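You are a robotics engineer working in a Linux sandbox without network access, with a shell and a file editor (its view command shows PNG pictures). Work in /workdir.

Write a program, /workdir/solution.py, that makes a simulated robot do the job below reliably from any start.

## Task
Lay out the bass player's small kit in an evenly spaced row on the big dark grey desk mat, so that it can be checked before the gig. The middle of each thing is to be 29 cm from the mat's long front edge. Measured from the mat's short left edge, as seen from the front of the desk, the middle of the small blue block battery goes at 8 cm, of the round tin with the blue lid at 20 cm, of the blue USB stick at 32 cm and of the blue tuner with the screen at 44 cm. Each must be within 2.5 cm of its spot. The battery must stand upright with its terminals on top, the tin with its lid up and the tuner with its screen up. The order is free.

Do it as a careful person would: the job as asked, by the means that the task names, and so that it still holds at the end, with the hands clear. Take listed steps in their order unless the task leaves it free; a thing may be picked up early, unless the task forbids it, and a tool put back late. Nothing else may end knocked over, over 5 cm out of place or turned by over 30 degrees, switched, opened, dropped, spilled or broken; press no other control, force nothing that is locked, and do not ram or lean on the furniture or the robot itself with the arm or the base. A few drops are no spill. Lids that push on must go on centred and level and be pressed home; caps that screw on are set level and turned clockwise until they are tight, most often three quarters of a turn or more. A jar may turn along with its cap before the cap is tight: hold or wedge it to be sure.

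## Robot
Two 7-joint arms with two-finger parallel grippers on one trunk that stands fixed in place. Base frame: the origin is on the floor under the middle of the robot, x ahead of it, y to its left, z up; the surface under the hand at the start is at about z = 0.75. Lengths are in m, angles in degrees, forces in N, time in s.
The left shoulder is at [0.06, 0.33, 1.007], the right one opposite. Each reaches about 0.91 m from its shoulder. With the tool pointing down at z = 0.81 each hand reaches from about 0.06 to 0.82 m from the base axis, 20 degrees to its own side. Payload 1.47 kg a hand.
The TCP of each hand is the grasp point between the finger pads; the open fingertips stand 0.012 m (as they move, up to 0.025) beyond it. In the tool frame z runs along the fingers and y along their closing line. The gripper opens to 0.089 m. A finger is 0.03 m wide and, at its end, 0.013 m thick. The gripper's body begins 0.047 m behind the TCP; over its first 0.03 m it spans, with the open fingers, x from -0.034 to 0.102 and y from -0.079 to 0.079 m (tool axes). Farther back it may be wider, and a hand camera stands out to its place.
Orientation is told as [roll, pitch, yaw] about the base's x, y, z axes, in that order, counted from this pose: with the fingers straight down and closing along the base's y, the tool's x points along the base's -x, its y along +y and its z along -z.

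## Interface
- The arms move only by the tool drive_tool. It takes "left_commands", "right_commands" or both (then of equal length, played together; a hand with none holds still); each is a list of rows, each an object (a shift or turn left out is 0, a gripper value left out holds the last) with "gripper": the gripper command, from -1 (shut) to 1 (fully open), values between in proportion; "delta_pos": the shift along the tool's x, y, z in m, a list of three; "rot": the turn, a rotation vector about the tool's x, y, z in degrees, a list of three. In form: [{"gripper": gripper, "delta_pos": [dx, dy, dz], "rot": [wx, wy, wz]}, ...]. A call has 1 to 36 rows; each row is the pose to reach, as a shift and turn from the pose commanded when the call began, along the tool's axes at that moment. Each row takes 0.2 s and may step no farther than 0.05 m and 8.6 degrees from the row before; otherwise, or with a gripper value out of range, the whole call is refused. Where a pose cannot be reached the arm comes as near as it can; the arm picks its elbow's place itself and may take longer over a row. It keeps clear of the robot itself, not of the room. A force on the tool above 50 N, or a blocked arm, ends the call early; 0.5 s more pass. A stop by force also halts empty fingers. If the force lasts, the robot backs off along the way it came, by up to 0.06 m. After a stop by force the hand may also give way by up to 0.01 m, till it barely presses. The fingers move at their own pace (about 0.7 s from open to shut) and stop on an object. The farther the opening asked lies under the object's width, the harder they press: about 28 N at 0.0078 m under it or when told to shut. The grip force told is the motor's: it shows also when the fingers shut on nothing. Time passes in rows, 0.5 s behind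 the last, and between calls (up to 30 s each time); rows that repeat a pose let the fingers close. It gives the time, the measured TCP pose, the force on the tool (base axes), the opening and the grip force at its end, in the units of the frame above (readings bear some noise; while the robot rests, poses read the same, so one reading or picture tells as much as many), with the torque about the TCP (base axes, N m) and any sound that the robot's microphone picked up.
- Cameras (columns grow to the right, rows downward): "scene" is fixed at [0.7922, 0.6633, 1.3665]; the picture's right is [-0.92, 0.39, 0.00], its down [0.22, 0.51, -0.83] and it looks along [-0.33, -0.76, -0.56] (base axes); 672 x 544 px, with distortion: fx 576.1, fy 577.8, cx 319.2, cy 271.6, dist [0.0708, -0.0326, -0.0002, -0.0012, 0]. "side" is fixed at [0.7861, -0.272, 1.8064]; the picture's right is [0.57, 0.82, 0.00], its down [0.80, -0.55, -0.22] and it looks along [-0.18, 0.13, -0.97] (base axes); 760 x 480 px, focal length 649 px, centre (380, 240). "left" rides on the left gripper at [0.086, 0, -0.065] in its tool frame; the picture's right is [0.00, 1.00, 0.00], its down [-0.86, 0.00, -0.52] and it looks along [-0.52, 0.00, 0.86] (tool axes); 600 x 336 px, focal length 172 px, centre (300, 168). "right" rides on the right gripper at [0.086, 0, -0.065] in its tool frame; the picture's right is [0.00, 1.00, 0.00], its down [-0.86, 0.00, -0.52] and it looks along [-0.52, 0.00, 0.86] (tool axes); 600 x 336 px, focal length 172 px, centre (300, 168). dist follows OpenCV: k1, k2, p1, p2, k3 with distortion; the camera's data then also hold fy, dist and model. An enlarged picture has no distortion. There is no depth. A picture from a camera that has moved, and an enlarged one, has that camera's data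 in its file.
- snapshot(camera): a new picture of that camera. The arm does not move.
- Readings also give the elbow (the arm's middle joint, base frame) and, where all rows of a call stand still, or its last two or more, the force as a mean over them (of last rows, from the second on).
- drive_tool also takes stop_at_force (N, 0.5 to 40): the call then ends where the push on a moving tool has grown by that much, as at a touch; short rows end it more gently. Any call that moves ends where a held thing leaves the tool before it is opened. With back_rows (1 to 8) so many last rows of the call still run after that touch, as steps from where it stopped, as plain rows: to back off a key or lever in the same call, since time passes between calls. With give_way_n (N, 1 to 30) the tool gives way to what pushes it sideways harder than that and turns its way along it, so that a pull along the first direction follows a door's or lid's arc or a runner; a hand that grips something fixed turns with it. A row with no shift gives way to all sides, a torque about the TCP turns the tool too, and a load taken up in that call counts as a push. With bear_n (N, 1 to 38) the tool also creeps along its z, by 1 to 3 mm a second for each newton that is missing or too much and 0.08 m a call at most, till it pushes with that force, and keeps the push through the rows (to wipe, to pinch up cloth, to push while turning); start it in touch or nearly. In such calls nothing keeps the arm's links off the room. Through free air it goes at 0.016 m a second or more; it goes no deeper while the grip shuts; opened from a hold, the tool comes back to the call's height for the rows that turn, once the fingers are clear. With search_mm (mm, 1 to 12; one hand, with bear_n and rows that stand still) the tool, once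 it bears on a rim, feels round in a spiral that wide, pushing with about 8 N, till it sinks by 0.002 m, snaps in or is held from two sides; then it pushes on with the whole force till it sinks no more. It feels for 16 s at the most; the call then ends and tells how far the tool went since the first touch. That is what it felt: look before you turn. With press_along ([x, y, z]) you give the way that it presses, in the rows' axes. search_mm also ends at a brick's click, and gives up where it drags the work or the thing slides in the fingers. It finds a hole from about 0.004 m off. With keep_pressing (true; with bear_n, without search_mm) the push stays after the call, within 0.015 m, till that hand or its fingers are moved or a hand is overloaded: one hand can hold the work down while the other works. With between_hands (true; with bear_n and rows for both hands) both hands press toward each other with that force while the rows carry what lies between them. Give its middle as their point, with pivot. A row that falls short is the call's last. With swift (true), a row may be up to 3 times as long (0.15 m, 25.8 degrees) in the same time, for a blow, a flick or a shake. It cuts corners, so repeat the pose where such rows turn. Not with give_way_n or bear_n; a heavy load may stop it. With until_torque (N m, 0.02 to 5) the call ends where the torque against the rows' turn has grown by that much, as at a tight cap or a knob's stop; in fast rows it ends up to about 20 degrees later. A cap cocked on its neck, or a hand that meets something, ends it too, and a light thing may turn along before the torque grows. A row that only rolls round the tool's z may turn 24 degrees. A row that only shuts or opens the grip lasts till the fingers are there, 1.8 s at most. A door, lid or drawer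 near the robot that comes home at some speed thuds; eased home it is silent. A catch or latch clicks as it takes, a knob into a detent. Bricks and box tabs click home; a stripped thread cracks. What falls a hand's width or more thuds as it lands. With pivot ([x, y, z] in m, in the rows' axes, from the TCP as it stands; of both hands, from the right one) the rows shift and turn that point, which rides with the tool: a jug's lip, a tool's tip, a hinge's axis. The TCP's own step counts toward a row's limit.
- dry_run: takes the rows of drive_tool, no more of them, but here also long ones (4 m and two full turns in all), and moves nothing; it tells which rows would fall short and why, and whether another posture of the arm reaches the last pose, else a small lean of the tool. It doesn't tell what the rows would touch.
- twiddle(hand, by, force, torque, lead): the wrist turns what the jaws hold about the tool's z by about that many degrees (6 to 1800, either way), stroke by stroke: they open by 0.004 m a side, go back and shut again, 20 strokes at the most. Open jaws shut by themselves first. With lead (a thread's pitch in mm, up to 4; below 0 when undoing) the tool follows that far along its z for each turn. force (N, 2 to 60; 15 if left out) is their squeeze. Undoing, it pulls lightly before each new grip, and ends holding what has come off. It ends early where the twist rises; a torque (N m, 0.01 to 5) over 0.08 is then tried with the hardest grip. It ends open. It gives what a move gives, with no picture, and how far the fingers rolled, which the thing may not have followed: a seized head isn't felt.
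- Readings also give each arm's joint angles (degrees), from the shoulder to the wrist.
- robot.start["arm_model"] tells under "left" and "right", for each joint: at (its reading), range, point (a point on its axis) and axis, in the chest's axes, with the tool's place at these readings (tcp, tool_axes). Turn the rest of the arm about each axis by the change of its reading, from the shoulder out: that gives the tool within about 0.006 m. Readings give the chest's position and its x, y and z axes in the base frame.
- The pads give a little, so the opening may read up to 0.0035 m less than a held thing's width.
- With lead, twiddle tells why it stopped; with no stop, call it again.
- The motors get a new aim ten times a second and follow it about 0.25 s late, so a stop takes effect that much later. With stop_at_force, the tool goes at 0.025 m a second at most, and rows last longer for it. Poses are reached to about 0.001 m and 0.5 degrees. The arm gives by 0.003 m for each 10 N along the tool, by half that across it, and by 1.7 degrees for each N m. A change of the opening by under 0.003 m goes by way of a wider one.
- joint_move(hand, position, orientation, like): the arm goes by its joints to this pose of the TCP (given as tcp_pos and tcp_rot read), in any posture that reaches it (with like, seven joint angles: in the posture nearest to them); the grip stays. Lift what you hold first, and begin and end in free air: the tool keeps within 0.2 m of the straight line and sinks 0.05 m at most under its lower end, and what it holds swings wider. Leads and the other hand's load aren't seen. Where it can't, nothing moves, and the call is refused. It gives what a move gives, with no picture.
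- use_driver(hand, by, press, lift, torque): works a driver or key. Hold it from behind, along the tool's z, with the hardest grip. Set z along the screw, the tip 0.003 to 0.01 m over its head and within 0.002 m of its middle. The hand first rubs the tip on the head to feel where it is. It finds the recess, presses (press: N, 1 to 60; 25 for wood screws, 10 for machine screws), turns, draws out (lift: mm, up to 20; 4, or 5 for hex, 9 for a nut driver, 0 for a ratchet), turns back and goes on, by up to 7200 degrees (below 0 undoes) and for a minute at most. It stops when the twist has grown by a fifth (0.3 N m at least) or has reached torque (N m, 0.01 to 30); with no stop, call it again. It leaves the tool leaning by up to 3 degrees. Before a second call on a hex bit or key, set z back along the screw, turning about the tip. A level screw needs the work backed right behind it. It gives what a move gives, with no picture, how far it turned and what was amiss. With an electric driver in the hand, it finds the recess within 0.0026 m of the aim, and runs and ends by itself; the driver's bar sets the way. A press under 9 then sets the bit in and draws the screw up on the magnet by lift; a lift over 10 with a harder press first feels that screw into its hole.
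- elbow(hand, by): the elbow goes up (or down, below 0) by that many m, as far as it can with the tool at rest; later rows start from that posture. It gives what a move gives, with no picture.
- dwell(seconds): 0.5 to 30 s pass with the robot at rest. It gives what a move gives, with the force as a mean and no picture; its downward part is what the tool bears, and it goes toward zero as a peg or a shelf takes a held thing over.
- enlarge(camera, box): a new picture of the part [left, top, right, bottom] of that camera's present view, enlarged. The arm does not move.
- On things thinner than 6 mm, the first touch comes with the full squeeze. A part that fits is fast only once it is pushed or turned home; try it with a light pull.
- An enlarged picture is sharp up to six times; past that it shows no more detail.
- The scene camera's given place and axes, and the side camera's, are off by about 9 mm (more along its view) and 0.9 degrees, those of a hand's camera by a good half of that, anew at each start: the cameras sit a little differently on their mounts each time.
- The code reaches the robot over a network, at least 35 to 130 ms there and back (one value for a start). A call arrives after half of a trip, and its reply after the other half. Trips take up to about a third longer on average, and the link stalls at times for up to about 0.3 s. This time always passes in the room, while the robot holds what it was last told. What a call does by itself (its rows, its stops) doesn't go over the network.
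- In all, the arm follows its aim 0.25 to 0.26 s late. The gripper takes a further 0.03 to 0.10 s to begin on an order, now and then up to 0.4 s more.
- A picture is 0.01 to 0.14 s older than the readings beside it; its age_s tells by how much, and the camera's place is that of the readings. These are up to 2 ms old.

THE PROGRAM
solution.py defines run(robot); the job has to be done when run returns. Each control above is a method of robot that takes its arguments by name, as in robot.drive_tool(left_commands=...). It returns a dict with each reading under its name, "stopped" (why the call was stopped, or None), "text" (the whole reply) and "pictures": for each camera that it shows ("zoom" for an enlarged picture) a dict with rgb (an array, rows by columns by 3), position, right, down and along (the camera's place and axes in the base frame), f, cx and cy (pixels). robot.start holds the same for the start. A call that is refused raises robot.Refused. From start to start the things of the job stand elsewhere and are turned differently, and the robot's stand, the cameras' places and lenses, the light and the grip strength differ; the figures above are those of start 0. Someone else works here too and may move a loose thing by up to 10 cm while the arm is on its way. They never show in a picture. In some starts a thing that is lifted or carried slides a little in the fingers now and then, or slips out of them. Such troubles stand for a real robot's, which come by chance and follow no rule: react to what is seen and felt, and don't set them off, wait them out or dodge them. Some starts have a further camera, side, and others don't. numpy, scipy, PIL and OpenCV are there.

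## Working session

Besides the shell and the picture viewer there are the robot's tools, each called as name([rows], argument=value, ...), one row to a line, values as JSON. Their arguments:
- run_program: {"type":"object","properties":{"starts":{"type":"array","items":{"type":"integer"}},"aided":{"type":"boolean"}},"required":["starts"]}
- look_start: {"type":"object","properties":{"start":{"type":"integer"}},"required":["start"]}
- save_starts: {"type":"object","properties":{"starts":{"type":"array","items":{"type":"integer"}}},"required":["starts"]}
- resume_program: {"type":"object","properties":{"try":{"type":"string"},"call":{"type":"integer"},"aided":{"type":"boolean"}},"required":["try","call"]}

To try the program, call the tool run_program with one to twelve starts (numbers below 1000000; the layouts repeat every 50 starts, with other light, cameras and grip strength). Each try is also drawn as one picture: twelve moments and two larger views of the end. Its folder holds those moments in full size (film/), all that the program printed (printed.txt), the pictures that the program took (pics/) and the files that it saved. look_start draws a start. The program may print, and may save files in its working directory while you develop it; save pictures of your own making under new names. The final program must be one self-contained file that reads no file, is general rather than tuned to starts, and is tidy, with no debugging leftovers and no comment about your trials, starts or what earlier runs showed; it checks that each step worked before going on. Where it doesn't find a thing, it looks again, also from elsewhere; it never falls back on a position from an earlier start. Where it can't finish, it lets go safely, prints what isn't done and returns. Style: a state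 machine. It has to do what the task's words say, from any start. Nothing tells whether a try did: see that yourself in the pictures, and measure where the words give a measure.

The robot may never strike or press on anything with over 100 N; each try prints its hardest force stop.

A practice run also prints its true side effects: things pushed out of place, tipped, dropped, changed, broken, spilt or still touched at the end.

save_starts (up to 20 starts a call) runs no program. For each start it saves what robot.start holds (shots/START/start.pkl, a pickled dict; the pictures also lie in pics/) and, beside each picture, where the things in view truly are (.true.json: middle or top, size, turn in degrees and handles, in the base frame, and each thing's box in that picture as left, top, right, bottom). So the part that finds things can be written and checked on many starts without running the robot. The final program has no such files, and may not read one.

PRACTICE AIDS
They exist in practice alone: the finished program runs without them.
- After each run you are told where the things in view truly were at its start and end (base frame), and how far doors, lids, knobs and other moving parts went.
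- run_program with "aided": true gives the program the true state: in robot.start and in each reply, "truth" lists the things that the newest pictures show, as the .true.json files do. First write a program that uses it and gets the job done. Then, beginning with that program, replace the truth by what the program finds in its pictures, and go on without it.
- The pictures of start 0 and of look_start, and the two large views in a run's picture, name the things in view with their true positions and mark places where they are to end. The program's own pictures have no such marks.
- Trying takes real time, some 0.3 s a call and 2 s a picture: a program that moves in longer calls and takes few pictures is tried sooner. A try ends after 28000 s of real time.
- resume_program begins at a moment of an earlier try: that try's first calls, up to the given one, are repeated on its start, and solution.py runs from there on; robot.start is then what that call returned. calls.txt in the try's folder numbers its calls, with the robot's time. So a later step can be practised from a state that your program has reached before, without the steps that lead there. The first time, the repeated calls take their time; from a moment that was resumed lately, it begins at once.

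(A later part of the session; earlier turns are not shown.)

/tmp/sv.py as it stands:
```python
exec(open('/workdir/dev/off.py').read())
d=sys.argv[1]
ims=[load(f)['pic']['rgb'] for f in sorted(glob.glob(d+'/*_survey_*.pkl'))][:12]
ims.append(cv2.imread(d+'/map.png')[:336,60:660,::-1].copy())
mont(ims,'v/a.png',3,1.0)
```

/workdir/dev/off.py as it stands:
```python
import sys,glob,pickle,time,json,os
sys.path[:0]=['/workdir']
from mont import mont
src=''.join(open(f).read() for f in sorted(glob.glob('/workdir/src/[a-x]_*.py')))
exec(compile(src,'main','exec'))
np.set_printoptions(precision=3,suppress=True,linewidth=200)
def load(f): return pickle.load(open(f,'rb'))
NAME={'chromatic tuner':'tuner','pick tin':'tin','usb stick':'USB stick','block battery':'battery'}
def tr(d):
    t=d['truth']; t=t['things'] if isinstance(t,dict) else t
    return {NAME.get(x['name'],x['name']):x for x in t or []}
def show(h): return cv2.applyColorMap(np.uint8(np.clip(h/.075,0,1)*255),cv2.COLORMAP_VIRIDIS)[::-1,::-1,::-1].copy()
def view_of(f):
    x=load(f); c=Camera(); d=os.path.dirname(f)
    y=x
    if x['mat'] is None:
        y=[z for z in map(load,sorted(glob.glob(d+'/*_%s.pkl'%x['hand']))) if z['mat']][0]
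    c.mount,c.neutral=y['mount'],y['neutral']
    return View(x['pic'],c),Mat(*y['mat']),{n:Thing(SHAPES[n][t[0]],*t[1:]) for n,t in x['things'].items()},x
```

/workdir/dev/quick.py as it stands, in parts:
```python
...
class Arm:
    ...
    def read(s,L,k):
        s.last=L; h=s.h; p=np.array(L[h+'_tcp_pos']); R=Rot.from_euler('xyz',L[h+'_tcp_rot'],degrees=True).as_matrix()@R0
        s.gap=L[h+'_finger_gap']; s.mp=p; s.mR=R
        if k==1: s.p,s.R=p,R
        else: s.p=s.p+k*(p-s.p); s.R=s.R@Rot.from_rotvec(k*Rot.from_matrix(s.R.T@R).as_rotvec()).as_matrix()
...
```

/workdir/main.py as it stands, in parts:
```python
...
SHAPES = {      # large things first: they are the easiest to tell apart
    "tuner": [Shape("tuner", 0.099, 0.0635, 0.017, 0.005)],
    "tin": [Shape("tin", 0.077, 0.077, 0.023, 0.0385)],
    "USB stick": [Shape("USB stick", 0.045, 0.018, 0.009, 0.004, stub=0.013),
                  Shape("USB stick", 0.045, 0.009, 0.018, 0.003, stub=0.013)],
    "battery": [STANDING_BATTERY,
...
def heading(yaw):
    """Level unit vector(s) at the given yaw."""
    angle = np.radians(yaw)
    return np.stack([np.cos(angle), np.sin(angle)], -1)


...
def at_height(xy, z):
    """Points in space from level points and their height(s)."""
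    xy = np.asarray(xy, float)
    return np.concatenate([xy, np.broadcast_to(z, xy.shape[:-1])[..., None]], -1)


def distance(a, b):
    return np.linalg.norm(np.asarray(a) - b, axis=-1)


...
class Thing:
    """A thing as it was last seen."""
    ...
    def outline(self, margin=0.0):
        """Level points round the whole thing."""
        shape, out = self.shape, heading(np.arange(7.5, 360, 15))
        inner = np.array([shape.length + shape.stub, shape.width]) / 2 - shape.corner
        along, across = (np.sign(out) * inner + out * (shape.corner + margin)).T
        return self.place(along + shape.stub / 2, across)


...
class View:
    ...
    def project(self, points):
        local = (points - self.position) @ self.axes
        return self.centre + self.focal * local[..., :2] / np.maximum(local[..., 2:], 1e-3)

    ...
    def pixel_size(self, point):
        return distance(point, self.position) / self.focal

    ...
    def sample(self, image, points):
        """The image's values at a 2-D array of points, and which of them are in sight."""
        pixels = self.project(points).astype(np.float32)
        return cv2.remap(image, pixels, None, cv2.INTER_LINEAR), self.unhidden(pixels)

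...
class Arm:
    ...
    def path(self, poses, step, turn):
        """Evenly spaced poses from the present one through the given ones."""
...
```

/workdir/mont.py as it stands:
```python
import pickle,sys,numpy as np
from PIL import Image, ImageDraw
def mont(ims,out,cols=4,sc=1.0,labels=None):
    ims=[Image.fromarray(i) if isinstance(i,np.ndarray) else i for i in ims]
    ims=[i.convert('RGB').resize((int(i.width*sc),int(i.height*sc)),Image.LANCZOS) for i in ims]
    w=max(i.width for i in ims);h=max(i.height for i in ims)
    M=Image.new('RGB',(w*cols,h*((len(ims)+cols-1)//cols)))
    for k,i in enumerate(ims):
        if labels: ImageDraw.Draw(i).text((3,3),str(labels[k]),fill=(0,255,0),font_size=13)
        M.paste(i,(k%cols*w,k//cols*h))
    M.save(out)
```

run_program(starts=[7,9,11], aided=true)

```text
start 7: the program ran to its end; ended at 456 s after 247 calls; force stops 0; side effects: none; picture: runs/013_start7/film.png
truly, at the start (base frame, m): block battery middle [0.622, 0.234, 0.774], turned -82.0 degrees; desk mat top [0.61, -0.25, 0.755], turned -90.0 degrees; pick tin middle [0.6, 0.32, 0.76], turned -90.0 degrees; usb stick middle [0.63, 0.1, 0.754], turned -90.0 degrees; chromatic tuner middle [0.463, 0.338, 0.758], turned -90.0 degrees; a tuning key middle [0.419, 0.151, 0.773], turned to -0.0 degrees (shut 0.0, open 540.0); d tuning key middle [0.506, 0.162, 0.773], turned to 0.0 degrees (shut 0.0, open 540.0); e tuning key middle [0.408, 0.099, 0.773], turned to -0.0 degrees (shut 0.0, open 540.0); g tuning key middle [0.519, 0.107, 0.773], turned to 0.0 degrees (shut 0.0, open 540.0); tuner power button middle [0.449, 0.304, 0.77], slid to -0.0 (shut 0.0, open 0.002); pick tin lid middle [0.6, 0.32, 0.769], turned -90.0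 degrees; e string middle [0.436, -0.392, 0.81], slid to -0.0 (shut 0.0, open 0.002); a string middle [0.451, -0.391, 0.81], slid to -0.0 (shut 0.0, open 0.002); d string middle [0.465, -0.39, 0.81], slid to 0.0 (shut 0.0, open 0.002); g string middle [0.479, -0.389, 0.81], slid to 0.0 (shut 0.0, open 0.002); treble d piano key middle [0.742, 0.17, 0.777], slid to -0.0 (shut 0.0, open 0.006)
truly, at the end (base frame, m): block battery middle [0.622, -0.047, 0.779], turned 104.0 degrees; desk mat top [0.61, -0.25, 0.755], turned -90.0 degrees; pick tin middle [0.621, -0.169, 0.765], turned -76.0 degrees; usb stick middle [0.62, -0.288, 0.759], turned 179.0 degrees; chromatic tuner middle [0.618, -0.41, 0.763], turned -137.0 degrees; neck pickup knob middle [0.558, -0.722, 0.805], turned to 300.0 degrees (shut 0.0, open 300.0); bass guitar middle [0.458, -0.349, 0.783], turned -91.0 degrees; guitar pick middle [0.565, -0.762, 0.798], turned 90.0 degrees; bridge pickup knob middle [0.578, -0.798, 0.805], turned to 300.0 degrees (shut 0.0, open 300.0); pick middle [0.601, 0.685, 0.751], turned 112.0 degrees; tone knob middle [0.553, -0.825, 0.805], turned to 300.0 degrees (shut 0.0, open 300.0); guitar pick middle [0.367, -0.746, 0.798], turned -160.0 degrees; primary mouse button middle [0.667, -0.711, 0.777], slid to -0.0 (shut 0.0, open 0.001); pick middle [0.635, 0.708, 0.751], turned 9.0 degrees; g string middle [0.479, -0.389, 0.81], slid to 0.0 (shut 0.0, open 0.002); d string middle [0.465, -0.39, 0.81], slid to 0.0 (shut 0.0, open 0.002)
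truly, parts that move: a tuning key turns from 0 (shut) to 540 (open) degrees: -0 at the start, -0 to -0 on the way, -0 at the end; d tuning key turns from 0 (shut) to 540 (open) degrees: 0 at the start, 0 to 0 on the way, 0 at the end; e tuning key turns from 0 (shut) to 540 (open) degrees: -0 at the start, -0 to -0 on the way, -0 at the end; g tuning key turns from 0 (shut) to 540 (open) degrees: 0 at the start, 0 to 0 on the way, 0 at the end; tuner power button slides from 0 (shut) to 2 (open) mm: -0 at the start, -0 to -0 on the way, -0 at the end; e string slides from 0 (shut) to 2 (open) mm: -0 at the start, -0 to -0 on the way, -0 at the end; a string slides from 0 (shut) to 2 (open) mm: -0 at the start, -0 to -0 on the way, -0 at the end; d string slides from 0 (shut) to 2 (open) mm: 0 at the start, 0 to 0 on the way, 0 at the end
REACH: the left arm cannot make the move planned for the battery
CARRY: dropped on purpose
The tuner is 43.8 cm from the mat's left edge and 28.6 cm from its front edge.
The USB stick is 31.6 cm from the mat's left edge and 28.6 cm from its front edge.
The tin is 19.7 cm from the mat's left edge and 28.5 cm from its front edge.
The battery is 7.5 cm from the mat's left edge and 28.3 cm from its front edge.

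start 9: the program ran to its end; ended at 549 s after 292 calls; force stops 0; side effects: block battery tipped; picture: runs/013_start9/film.png
truly, at the start (base frame, m): block battery middle [0.68, 0.2, 0.774], turned -90.0 degrees; desk mat top [0.66, -0.25, 0.755], turned -90.0 degrees; pick tin middle [0.65, 0.32, 0.76], turned -90.0 degrees; usb stick middle [0.698, 0.127, 0.754], turned -90.0 degrees; chromatic tuner middle [0.541, 0.321, 0.758], turned -90.0 degrees; a tuning key middle [0.469, 0.151, 0.773], turned to -0.0 degrees (shut 0.0, open 540.0); e tuning key middle [0.458, 0.099, 0.773], turned to -0.0 degrees (shut 0.0, open 540.0); d tuning key middle [0.556, 0.162, 0.773], turned to 0.0 degrees (shut 0.0, open 540.0); g tuning key middle [0.569, 0.107, 0.773], turned to 0.0 degrees (shut 0.0, open 540.0); tuner power button middle [0.527, 0.287, 0.77], slid to -0.0 (shut 0.0, open 0.002); e string middle [0.486, -0.392, 0.81], slid to -0.0 (shut 0.0, open 0.002); a string middle [0.501, -0.391, 0.81], slid to -0.0 (shut 0.0, open 0.002); d string middle [0.515, -0.39, 0.81], slid to 0.0 (shut 0.0, open 0.002); g string middle [0.529, -0.389, 0.81], slid to 0.0 (shut 0.0, open 0.002); pick tin lid middle [0.65, 0.32, 0.769], turned -90.0 degrees; ribbed desk mat middle [0.622, -0.372, 0.752], turned -91.0 degrees
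truly, at the end (base frame, m): block battery middle [0.677, -0.041, 0.768], turned 25.0 degrees; desk mat top [0.66, -0.25, 0.755], turned -90.0 degrees; pick tin middle [0.672, -0.169, 0.765], turned -121.0 degrees; usb stick middle [0.669, -0.289, 0.759], turned -1.0 degrees; chromatic tuner middle [0.668, -0.409, 0.763], turned 179.0 degrees; bass guitar middle [0.508, -0.349, 0.783], turned -91.0 degrees; neck pickup knob middle [0.608, -0.722, 0.805], turned to 300.0 degrees (shut 0.0, open 300.0); guitar pick middle [0.417, -0.746, 0.798], turned -160.0 degrees; guitar pick middle [0.615, -0.762, 0.798], turned 90.0 degrees; bridge pickup knob middle [0.628, -0.798, 0.805], turned to 300.0 degrees (shut 0.0, open 300.0); tone knob middle [0.603, -0.825, 0.805], turned to 300.0 degrees (shut 0.0, open 300.0); a string middle [0.501, -0.391, 0.81], slid to -0.0 (shut 0.0, open 0.002); d string middle [0.515, -0.39, 0.81], slid to 0.0 (shut 0.0, open 0.002); e string middle [0.486, -0.392, 0.81], slid to -0.0 (shut 0.0, open 0.002); g string middle [0.529, -0.389, 0.81], slid to 0.0 (shut 0.0, open 0.002); primary mouse button middle [0.717, -0.711, 0.777], slid to -0.0 (shut 0.0, open 0.001)
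truly, parts that move: a tuning key turns from 0 (shut) to 540 (open) degrees: -0 at the start, -0 to -0 on the way, -0 at the end; e tuning key turns from 0 (shut) to 540 (open) degrees: -0 at the start, -0 to -0 on the way, -0 at the end; d tuning key turns from 0 (shut) to 540 (open) degrees: 0 at the start, 0 to 0 on the way, 0 at the end; g tuning key turns from 0 (shut) to 540 (open) degrees: 0 at the start, 0 to 0 on the way, 0 at the end; tuner power button slides from 0 (shut) to 2 (open) mm: -0 at the start, -0 to -0 on the way, -0 at the end; e string slides from 0 (shut) to 2 (open) mm: -0 at the start, -0 to -0 on the way, -0 at the end; a string slides from 0 (shut) to 2 (open) mm: -0 at the start, -0 to -0 on the way, -0 at the end; d string slides from 0 (shut) to 2 (open) mm: 0 at the start, 0 to 0 on the way, 0 at the end
CARRY: dropped on purpose
The tuner is 43.8 cm from the mat's left edge and 28.6 cm from its front edge.
The USB stick is 31.7 cm from the mat's left edge and 28.5 cm from its front edge.
The tin is 19.8 cm from the mat's left edge and 28.6 cm from its front edge.
Not done: the battery is not standing on its spot.

start 11: the program ran to its end; ended at 454 s after 207 calls; force stops 0; side effects: none; picture: runs/013_start11/film.png
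truly, at the start (base frame, m): block battery middle [0.623, 0.19, 0.774], turned 177.0 degrees; desk mat top [0.61, -0.3, 0.755], turned -90.0 degrees; pick tin middle [0.6, 0.27, 0.76], turned -90.0 degrees; usb stick middle [0.63, 0.05, 0.754], turned -90.0 degrees; chromatic tuner middle [0.477, 0.27, 0.758], turned -90.0 degrees; g string middle [0.479, -0.439, 0.81], slid to 0.0 (shut 0.0, open 0.002); d string middle [0.465, -0.44, 0.81], slid to 0.0 (shut 0.0, open 0.002); a string middle [0.451, -0.441, 0.81], slid to -0.0 (shut 0.0, open 0.002); e string middle [0.436, -0.442, 0.81], slid to -0.0 (shut 0.0, open 0.002); ribbed desk mat middle [0.572, -0.421, 0.752], turned -91.0 degrees; space bar middle [0.719, -0.304, 0.782], slid to -0.0 (shut 0.0, open 0.004); second alt key middle [0.719, -0.375, 0.782], slid to -0.0 (shut 0.0, open 0.004); a tuning key middle [0.419, 0.101, 0.773], turned to -0.0 degrees (shut 0.0, open 540.0); d tuning key middle [0.506, 0.112, 0.773], turned to 0.0 degrees (shut 0.0, open 540.0); n key middle [0.738, -0.321, 0.782], slid to -0.0 (shut 0.0, open 0.004); alt key middle [0.719, -0.232, 0.782], slid to -0.0 (shut 0.0, open 0.004)
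truly, at the end (base frame, m): block battery middle [0.618, -0.099, 0.779], turned 178.0 degrees; desk mat top [0.61, -0.3, 0.755], turned -90.0 degrees; pick tin middle [0.618, -0.219, 0.765], turned -91.0 degrees; usb stick middle [0.619, -0.339, 0.759], turned 179.0 degrees; chromatic tuner middle [0.477, 0.27, 0.758], turned -90.0 degrees; bass guitar middle [0.459, -0.399, 0.783], turned -91.0 degrees; neck pickup knob middle [0.558, -0.772, 0.805], turned to 300.0 degrees (shut 0.0, open 300.0); g string middle [0.479, -0.439, 0.81], slid to 0.0 (shut 0.0, open 0.002); d string middle [0.465, -0.44, 0.81], slid to 0.0 (shut 0.0, open 0.002); a string middle [0.451, -0.441, 0.81], slid to -0.0 (shut 0.0, open 0.002); e string middle [0.436, -0.442, 0.81], slid to -0.0 (shut 0.0, open 0.002); pick middle [0.601, 0.636, 0.751], turned 112.0 degrees; guitar pick middle [0.565, -0.812, 0.798], turned 90.0 degrees; pick middle [0.635, 0.659, 0.751], turned 9.0 degrees; keypad full stop key middle [0.719, -0.573, 0.782], slid to -0.0 (shut 0.0, open 0.004); keypad enter key middle [0.729, -0.592, 0.782], slid to -0.0 (shut 0.0, open 0.004)
truly, parts that move: g string slides from 0 (shut) to 2 (open) mm: 0 at the start, 0 to 0 on the way, 0 at the end; d string slides from 0 (shut) to 2 (open) mm: 0 at the start, 0 to 0 on the way, 0 at the end; a string slides from 0 (shut) to 2 (open) mm: -0 at the start, -0 to -0 on the way, -0 at the end; e string slides from 0 (shut) to 2 (open) mm: -0 at the start, -0 to -0 on the way, -0 at the end; space bar slides from 0 (shut) to 4 (open) mm: -0 at the start, -0 to -0 on the way, -0 at the end; second alt key slides from 0 (shut) to 4 (open) mm: -0 at the start, -0 to -0 on the way, -0 at the end; a tuning key turns from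 0 (shut) to 540 (open) degrees: -0 at the start, -0 to -0 on the way, -0 at the end; d tuning key turns from 0 (shut) to 540 (open) degrees: 0 at the start, 0 to 0 on the way, 0 at the end
CARRY: dropped on purpose
Not done: the tuner was not found.
The USB stick is 31.6 cm from the mat's left edge and 28.6 cm from its front edge.
The tin is 19.7 cm from the mat's left edge and 28.4 cm from its front edge.
The battery is 7.7 cm from the mat's left edge and 28.0 cm from its front edge.
```

```bash
cd /workdir; python /tmp/sum.py runs/013_start*
```

```text
== runs/013_start11
  mat Mat(corner=array([ 0.33954126, -0.0163542 ]), yaw=np.float64(-1.22345
  tin l (0.599,0.270) y149 l20 -> (0.618,-0.219) y148 l20 s0.1 
  battery l (0.622,0.190) y176 l20 -> (0.618,-0.099) y178 l20 s0.4 
    TROUBLE dropped on purpose
    RECOVER battery left
  battery r (0.630,-0.056) y179 l0 -> (0.620,-0.099) y178 l0 s0.0 
  USB stick l (0.645,0.121) y93 l10 -> (0.608,0.027) y88 l10 s2.7 
  USB stick r (0.609,0.032) y268 l0 -> (0.618,-0.339) y178 l0 s0.0 
    REVIEW USB stick right
  looks 14 reach 6 grasp 5 median err 0.6 min j6 4
== runs/013_start7
  mat Mat(corner=array([0.34090693, 0.03429312]), yaw=np.float64(-1.1517488
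      est battery [0.6221 0.2337] 99 h 0.045 misfit 0.24 False err [ 0.1 -0.3] 1 tilt 0
  tuner r (0.464,0.336) y270 l30 -> (0.617,-0.410) y223 l30 s0.7 
  USB stick r (0.630,0.105) y270 l10 -> (0.625,-0.289) y178 l10 s0.6 
  tin l (0.599,0.321) y149 l20 -> (0.620,-0.168) y163 l20 s0.0 
    dry left hand would fall short: row 4, 5, 6 (row 4: joint 7 at its end (1 is at the shoulder); short by 0.004 m and 74.0 degrees; another posture of t
    TROUBLE the left arm cannot make the move planned for the battery
    RECOVER battery left
  battery l (0.622,0.234) y97 l0 -> (0.622,-0.049) y178 l0 s0.3 
    TROUBLE dropped on purpose
    RECOVER battery left
      est battery [ 0.6141 -0.0062] -31 h 0.026 misfit 0.34 True err [ 3.1 -2.2] -167 tilt 90
  battery l (0.614,-0.006) y148 l0 -> (0.632,-0.016) y148 l0 s0.0 
      est battery [ 0.632  -0.0158] -31 h 0.026 misfit 0.26 True err [ 3.  -1.8] -162 tilt 90
  battery l (0.632,-0.016) y149 l0 -> (0.632,-0.016) y148 l0 s0.0 
      est battery [ 0.6339 -0.0183] -31 h 0.026 misfit 0.17 True err [ 2.9 -2.3] -161 tilt 90
  battery l (0.632,-0.017) y149 l10 -> (0.630,-0.039) y148 l10 s0.0 
      est battery [ 0.6323 -0.0393] -31 h 0.026 misfit 0.18 True err [ 3.3 -2.3] -162 tilt 90
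  battery l (0.631,-0.038) y148 l10 -> (0.630,-0.039) y148 l10 s0.0 
      est battery [ 0.6332 -0.041 ] -31 h 0.026 misfit 0.16 True err [ 3.2 -2. ] -162 tilt 90
  battery l (0.631,-0.040) y148 l10 -> (0.630,-0.039) y148 l10 s0.0 
      est battery [ 0.6342 -0.0417] -31 h 0.026 misfit 0.16 True err [ 3.2 -1.7] -162 tilt 90
  battery l (0.632,-0.041) y149 l10 -> (0.630,-0.039) y148 l10 s0.0 
      est battery [ 0.6315 -0.0401] -31 h 0.026 misfit 0.18 True err [ 3.5 -2.1] -162 tilt 90
  battery l (0.630,-0.039) y149 l10 -> (0.630,-0.039) y148 l10 s0.0 
      est battery [ 0.6324 -0.0402] -31 h 0.026 misfit 0.20 True err [ 3.4 -2.2] -162 tilt 90
      est battery [ 0.6295 -0.0384] 149 h 0.026 misfit 0.09 True err [ 0.5 -0.4] 18 tilt 90
  battery r (0.618,-0.032) y149 l50 -> (0.618,-0.032) y283 l-40 s0.1 
    REVIEW battery right
  looks 18 reach 13 grasp 12 median err 0.55 min j6 -19
== runs/013_start9
  mat Mat(corner=array([0.39044571, 0.0337871 ]), yaw=np.float64(-1.1363331
  tuner l (0.541,0.319) y269 l10 -> (0.631,-0.041) y208 l10 s0.3 
  tuner r (0.634,-0.041) y208 l0 -> (0.668,-0.409) y178 l0 s0.0 
  tin l (0.649,0.319) y180 l20 -> (0.669,-0.168) y148 l20 s0.0 
      est tin [ 0.6721 -0.1701] 0 h 0.023 misfit 0.25 True err [  22.1 -490.1] -90 tilt 0
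  battery l (0.680,0.199) y270 l10 -> (0.671,-0.049) y178 l10 s0.6 
    TROUBLE dropped on purpose
    RECOVER battery left
      est battery [ 0.652  -0.0118] 174 h 0.026 misfit 0.28 True err [ 1.  -1.8] -174 tilt 90
      est battery [ 0.6522 -0.0116] 173 h 0.026 misfit 0.30 True err [ 1.2 -1.6] -175 tilt 90
  battery r (0.650,-0.011) y172 l10 -> (0.678,-0.040) y193 l10 s0.0 
      est battery [ 0.6818 -0.0395] -166 h 0.026 misfit 0.34 True err [ 0.8 -0.5] 169 tilt 90
      est battery [ 0.6843 -0.039 ] 13 h 0.026 misfit 0.29 True err [3.3 0. ] -12 tilt 90
  battery l (0.682,-0.039) y192 l10 -> (0.678,-0.016) y193 l10 s0.2 
      est battery [ 0.6813 -0.0169] 13 h 0.026 misfit 0.24 True err [3.3 0.1] -10 tilt 90
      est battery [ 0.6816 -0.017 ] 14 h 0.026 misfit 0.31 True err [3.6 0. ] -9 tilt 90
  battery r (0.680,-0.017) y193 l10 -> (0.678,-0.016) y193 l10 s0.0 
      est battery [ 0.6772 -0.0176] -166 h 0.026 misfit 0.20 True err [ 1.2 -0.6] 171 tilt 90
      est battery [ 0.6799 -0.0168] 13 h 0.026 misfit 0.20 True err [3.9 0.2] -10 tilt 90
  battery l (0.678,-0.017) y192 l10 -> (0.678,-0.016) y193 l10 s0.1 
      est battery [ 0.6803 -0.0174] 13 h 0.026 misfit 0.12 True err [3.3 0.6] -10 tilt 90
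      est battery [ 0.6802 -0.0176] 14 h 0.026 misfit 0.33 True err [3.2 0.4] -9 tilt 90
  battery r (0.678,-0.018) y193 l10 -> (0.678,-0.040) y193 l10 s0.0 
      est battery [ 0.6782 -0.0415] -167 h 0.026 misfit 0.27 True err [ 1.2 -0.5] 169 tilt 90
      est battery [ 0.6809 -0.0405] 13 h 0.026 misfit 0.19 True err [3.9 0.5] -11 tilt 90
  battery l (0.677,-0.041) y192 l20 -> (0.676,-0.041) y193 l20 s0.0 
      est battery [ 0.6803 -0.0403] 13 h 0.026 misfit 0.27 True err [3.3 0.7] -12 tilt 90
      est battery [ 0.678  -0.0415] -166 h 0.026 misfit 0.22 True err [ 1.  -0.5] 169 tilt 90
      est battery [ 0.6805 -0.0409] 14 h 0.026 misfit 0.17 True err [3.5 0.1] -11 tilt 90
  USB stick l (0.698,0.133) y180 l0 -> (0.663,0.133) y180 l0 s3.3 SLIDE
  USB stick l (0.664,0.126) y90 l0 -> (0.608,-0.016) y148 l0 s0.1 
  USB stick r (0.608,-0.017) y149 l0 -> (0.669,-0.289) y178 l0 s0.1 
    REVIEW USB stick right
  looks 27 reach 13 grasp 12 median err 1.2 min j6 0
```

```bash
cd /workdir && python /tmp/sv.py runs/013_start11
```

```text
(no output)
```

View /workdir/v/a.png

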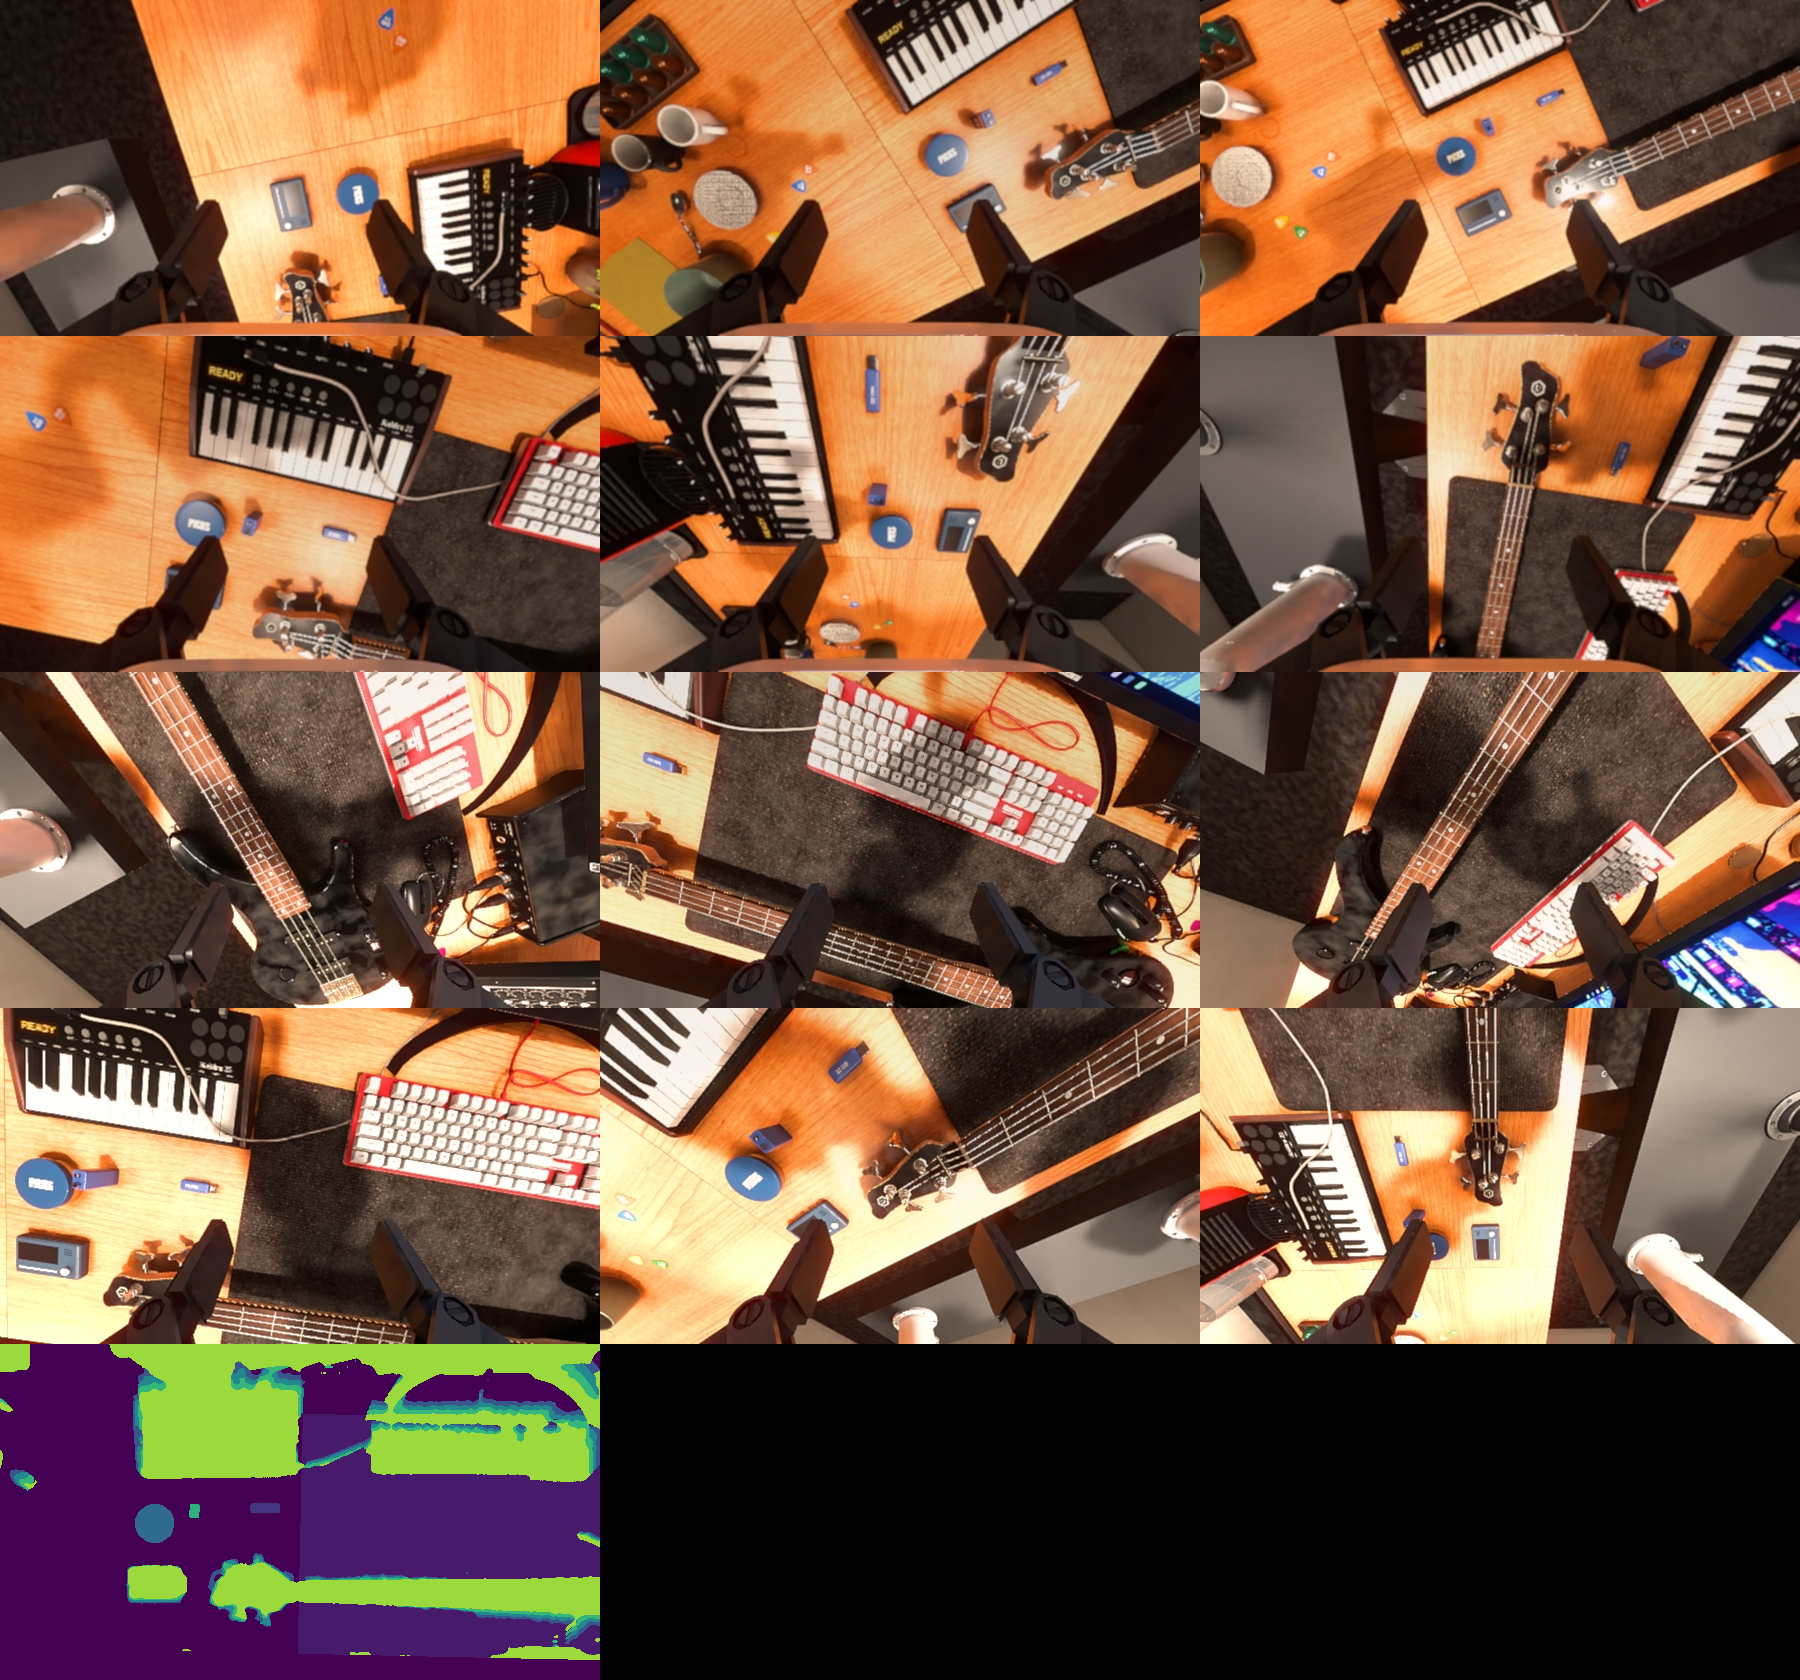

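```bash
cd /workdir && cat > /tmp/t8.py <<'EOF'
exec(open('/workdir/dev/off.py').read())
def true_thing(k,T):
    t=T[k]; sh=SHAPES[k][0]; c=np.array(t['centre']); yaw=t['yaw']
    base=.755 if c[2]-sh.height/2>.7535 else .75
    return Thing(sh,c[:2]-heading(yaw)*sh.stub/2,yaw,base)
for d in sorted(glob.glob('runs/01[0-9]_start*')):
    fs=sorted(glob.glob(d+'/*_survey_*.pkl'))[:12]+sorted(glob.glob(d+'/*_look_*.pkl'))
    R={}
    for f in fs:
        try: v,mat,th,x=view_of(f)
        except Exception as e: continue
        T=tr(x)
        for k in SHAPES:
            if k not in T or T[k].get('tilt',0)>5: continue
            t=true_thing(k,T)
            if distance(t.body,v.position[:2])>.3: continue
            rim=replace(t,shape=replace(t.shape,stub=0)).outline(-.005)
            b,ok=v.sample(v.blueness,at_height(rim,t.top)[None])
            if ok.all(): R.setdefault((x['hand'],k),[]).append(np.median(b))
        R[x['hand'],'n']=[v.camera.neutral]
    print(d[5:],' | '.join(h[0]+' n %.2f '%R[h,'n'][0]+' '.join('%s %.2f/%.2f'%(k[:3],min(R[h,k])-R[h,'n'][0],np.median(R[h,k])-R[h,'n'][0]) for k in SHAPES if (h,k) in R) for h in('left','right') if (h,'n') in R))
EOF
python /tmp/t8.py
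```

```text
010_start0 l n -0.08 tun 0.10/0.10 tin 0.37/0.51 USB 0.27/0.33 bat 0.26/0.40 | r n -0.10 tun 0.28/0.29 tin 0.48/0.58 USB 0.29/0.39 bat 0.38/0.38
011_start1 l n -0.15 tun 0.00/0.05 tin 0.32/0.49 USB 0.25/0.30 bat 0.19/0.37 | r n -0.17 tun 0.21/0.29 tin 0.49/0.50 USB 0.32/0.37 bat 0.40/0.40
011_start10 l n -0.14 tun 0.03/0.21 tin 0.35/0.54 USB 0.29/0.42 bat 0.28/0.34 | r n -0.15 tun 0.25/0.30 tin 0.54/0.57 USB 0.34/0.44 bat 0.38/0.38
011_start13 l n -0.12 tun 0.08/0.24 tin 0.35/0.47 USB 0.25/0.33 bat 0.11/0.31 | r n -0.14 tun 0.25/0.30 USB 0.29/0.42 bat 0.22/0.22
011_start22 l n -0.12 tun -0.03/0.22 tin 0.35/0.55 USB 0.31/0.42 bat 0.23/0.41 | r n -0.11 tun 0.11/0.28 tin 0.51/0.59 USB 0.33/0.41 bat 0.27/0.37
011_start4 l n -0.18 tun 0.06/0.11 tin 0.32/0.54 USB 0.28/0.36 bat 0.26/0.40 | r n -0.15 tun 0.21/0.32 tin 0.46/0.58 USB 0.30/0.41 bat 0.35/0.39
011_start7 
012_start2 l n -0.13 tun 0.01/0.07 tin 0.29/0.47 USB 0.27/0.37 bat 0.26/0.34 | r n -0.12 tun 0.21/0.29 tin 0.46/0.49 USB 0.31/0.35 bat 0.29/0.29
012_start3 l n -0.14 tun -0.01/0.04 tin 0.28/0.48 USB 0.27/0.40 bat 0.14/0.35 | r n -0.13 tun 0.22/0.31 tin 0.47/0.47 USB 0.28/0.41 bat 0.28/0.28
012_start5 l n -0.13 tun 0.02/0.24 tin 0.32/0.48 USB 0.29/0.38 bat 0.16/0.29 | r n -0.13 tun 0.20/0.28 tin 0.50/0.50 USB 0.24/0.41 bat 0.27/0.27
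012_start6 l n -0.14 tun 0.01/0.09 tin 0.37/0.53 USB 0.31/0.37 bat 0.30/0.39 | r n -0.15 tun 0.20/0.28 tin 0.47/0.51 USB 0.27/0.39 bat 0.26/0.26
012_start7 l n -0.07 tun 0.11/0.19 tin 0.35/0.47 USB 0.25/0.34 bat 0.19/0.35 | r n -0.11 tun 0.19/0.30 tin 0.41/0.41 USB 0.29/0.32 bat 0.33/0.33
012_start8 l n -0.20 tun 0.02/0.13 tin 0.32/0.51 USB 0.25/0.36 bat 0.29/0.35 | r n -0.19 tun 0.22/0.31 tin 0.52/0.61 USB 0.27/0.44 bat 0.31/0.32
013_start11 l n -0.20 tun 0.06/0.08 tin 0.31/0.46 USB 0.23/0.34 bat 0.21/0.34 | r n -0.21 tun 0.15/0.15 tin 0.50/0.63 USB 0.32/0.38 bat 0.25/0.39
013_start7 l n -0.07 tun 0.07/0.07 tin 0.31/0.57 USB 0.23/0.28 bat 0.17/0.35 | r n -0.11 tun 0.18/0.31 tin 0.39/0.58 USB 0.23/0.34 bat 0.23/0.39
013_start9 l n -0.15 tun 0.03/0.24 tin 0.33/0.62 USB 0.26/0.32 bat 0.22/0.28 | r n -0.18 tun 0.24/0.29 tin 0.62/0.63 USB 0.28/0.35 bat 0.28/0.28
```

```bash
cd /workdir && cat > /tmp/t9.py <<'EOF'
exec(open('/workdir/dev/off.py').read())
ims=[]
for d in sys.argv[1:]:
    n=0
    for f in sorted(glob.glob(d+'/*.pkl'),key=lambda f:int(os.path.basename(f).split('_')[0])):
        if 'survey' in f: continue
        v,mat,th,x=view_of(f); T=tr(x)
        if x['kind']!='battery' or 'battery' not in T or T['battery']['tilt']<45 or v.focal<200: continue
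        n+=1
        if n>15: break
        c=np.array(T['battery']['centre']); p=v.project(c); r=.045/v.pixel_size(c)
        M=np.array([[150/r,0,150-p[0]*150/r],[0,150/r,150-p[1]*150/r]])
        im=cv2.warpAffine(v.rgb,M,(300,300),flags=cv2.INTER_CUBIC)
        cv2.putText(im,os.path.basename(f)[:-4],(3,14),0,.5,(255,255,0),1); ims.append(im)
    print(T['battery'])
mont(ims,'v/a.png',6,1.0)
EOF
python /tmp/t9.py runs/013_start7 runs/013_start9
```

```text
{'name': 'block battery', 'centre': [0.629, -0.038, 0.768], 'size': [0.026, 0.018, 0.048], 'yaw': 131.0, 'tilt': 90, 'foot_top_z': [0.755, 0.781]}
{'name': 'block battery', 'centre': [0.677, -0.041, 0.768], 'size': [0.026, 0.018, 0.048], 'yaw': 24.0, 'tilt': 90, 'foot_top_z': [0.755, 0.781]}
```

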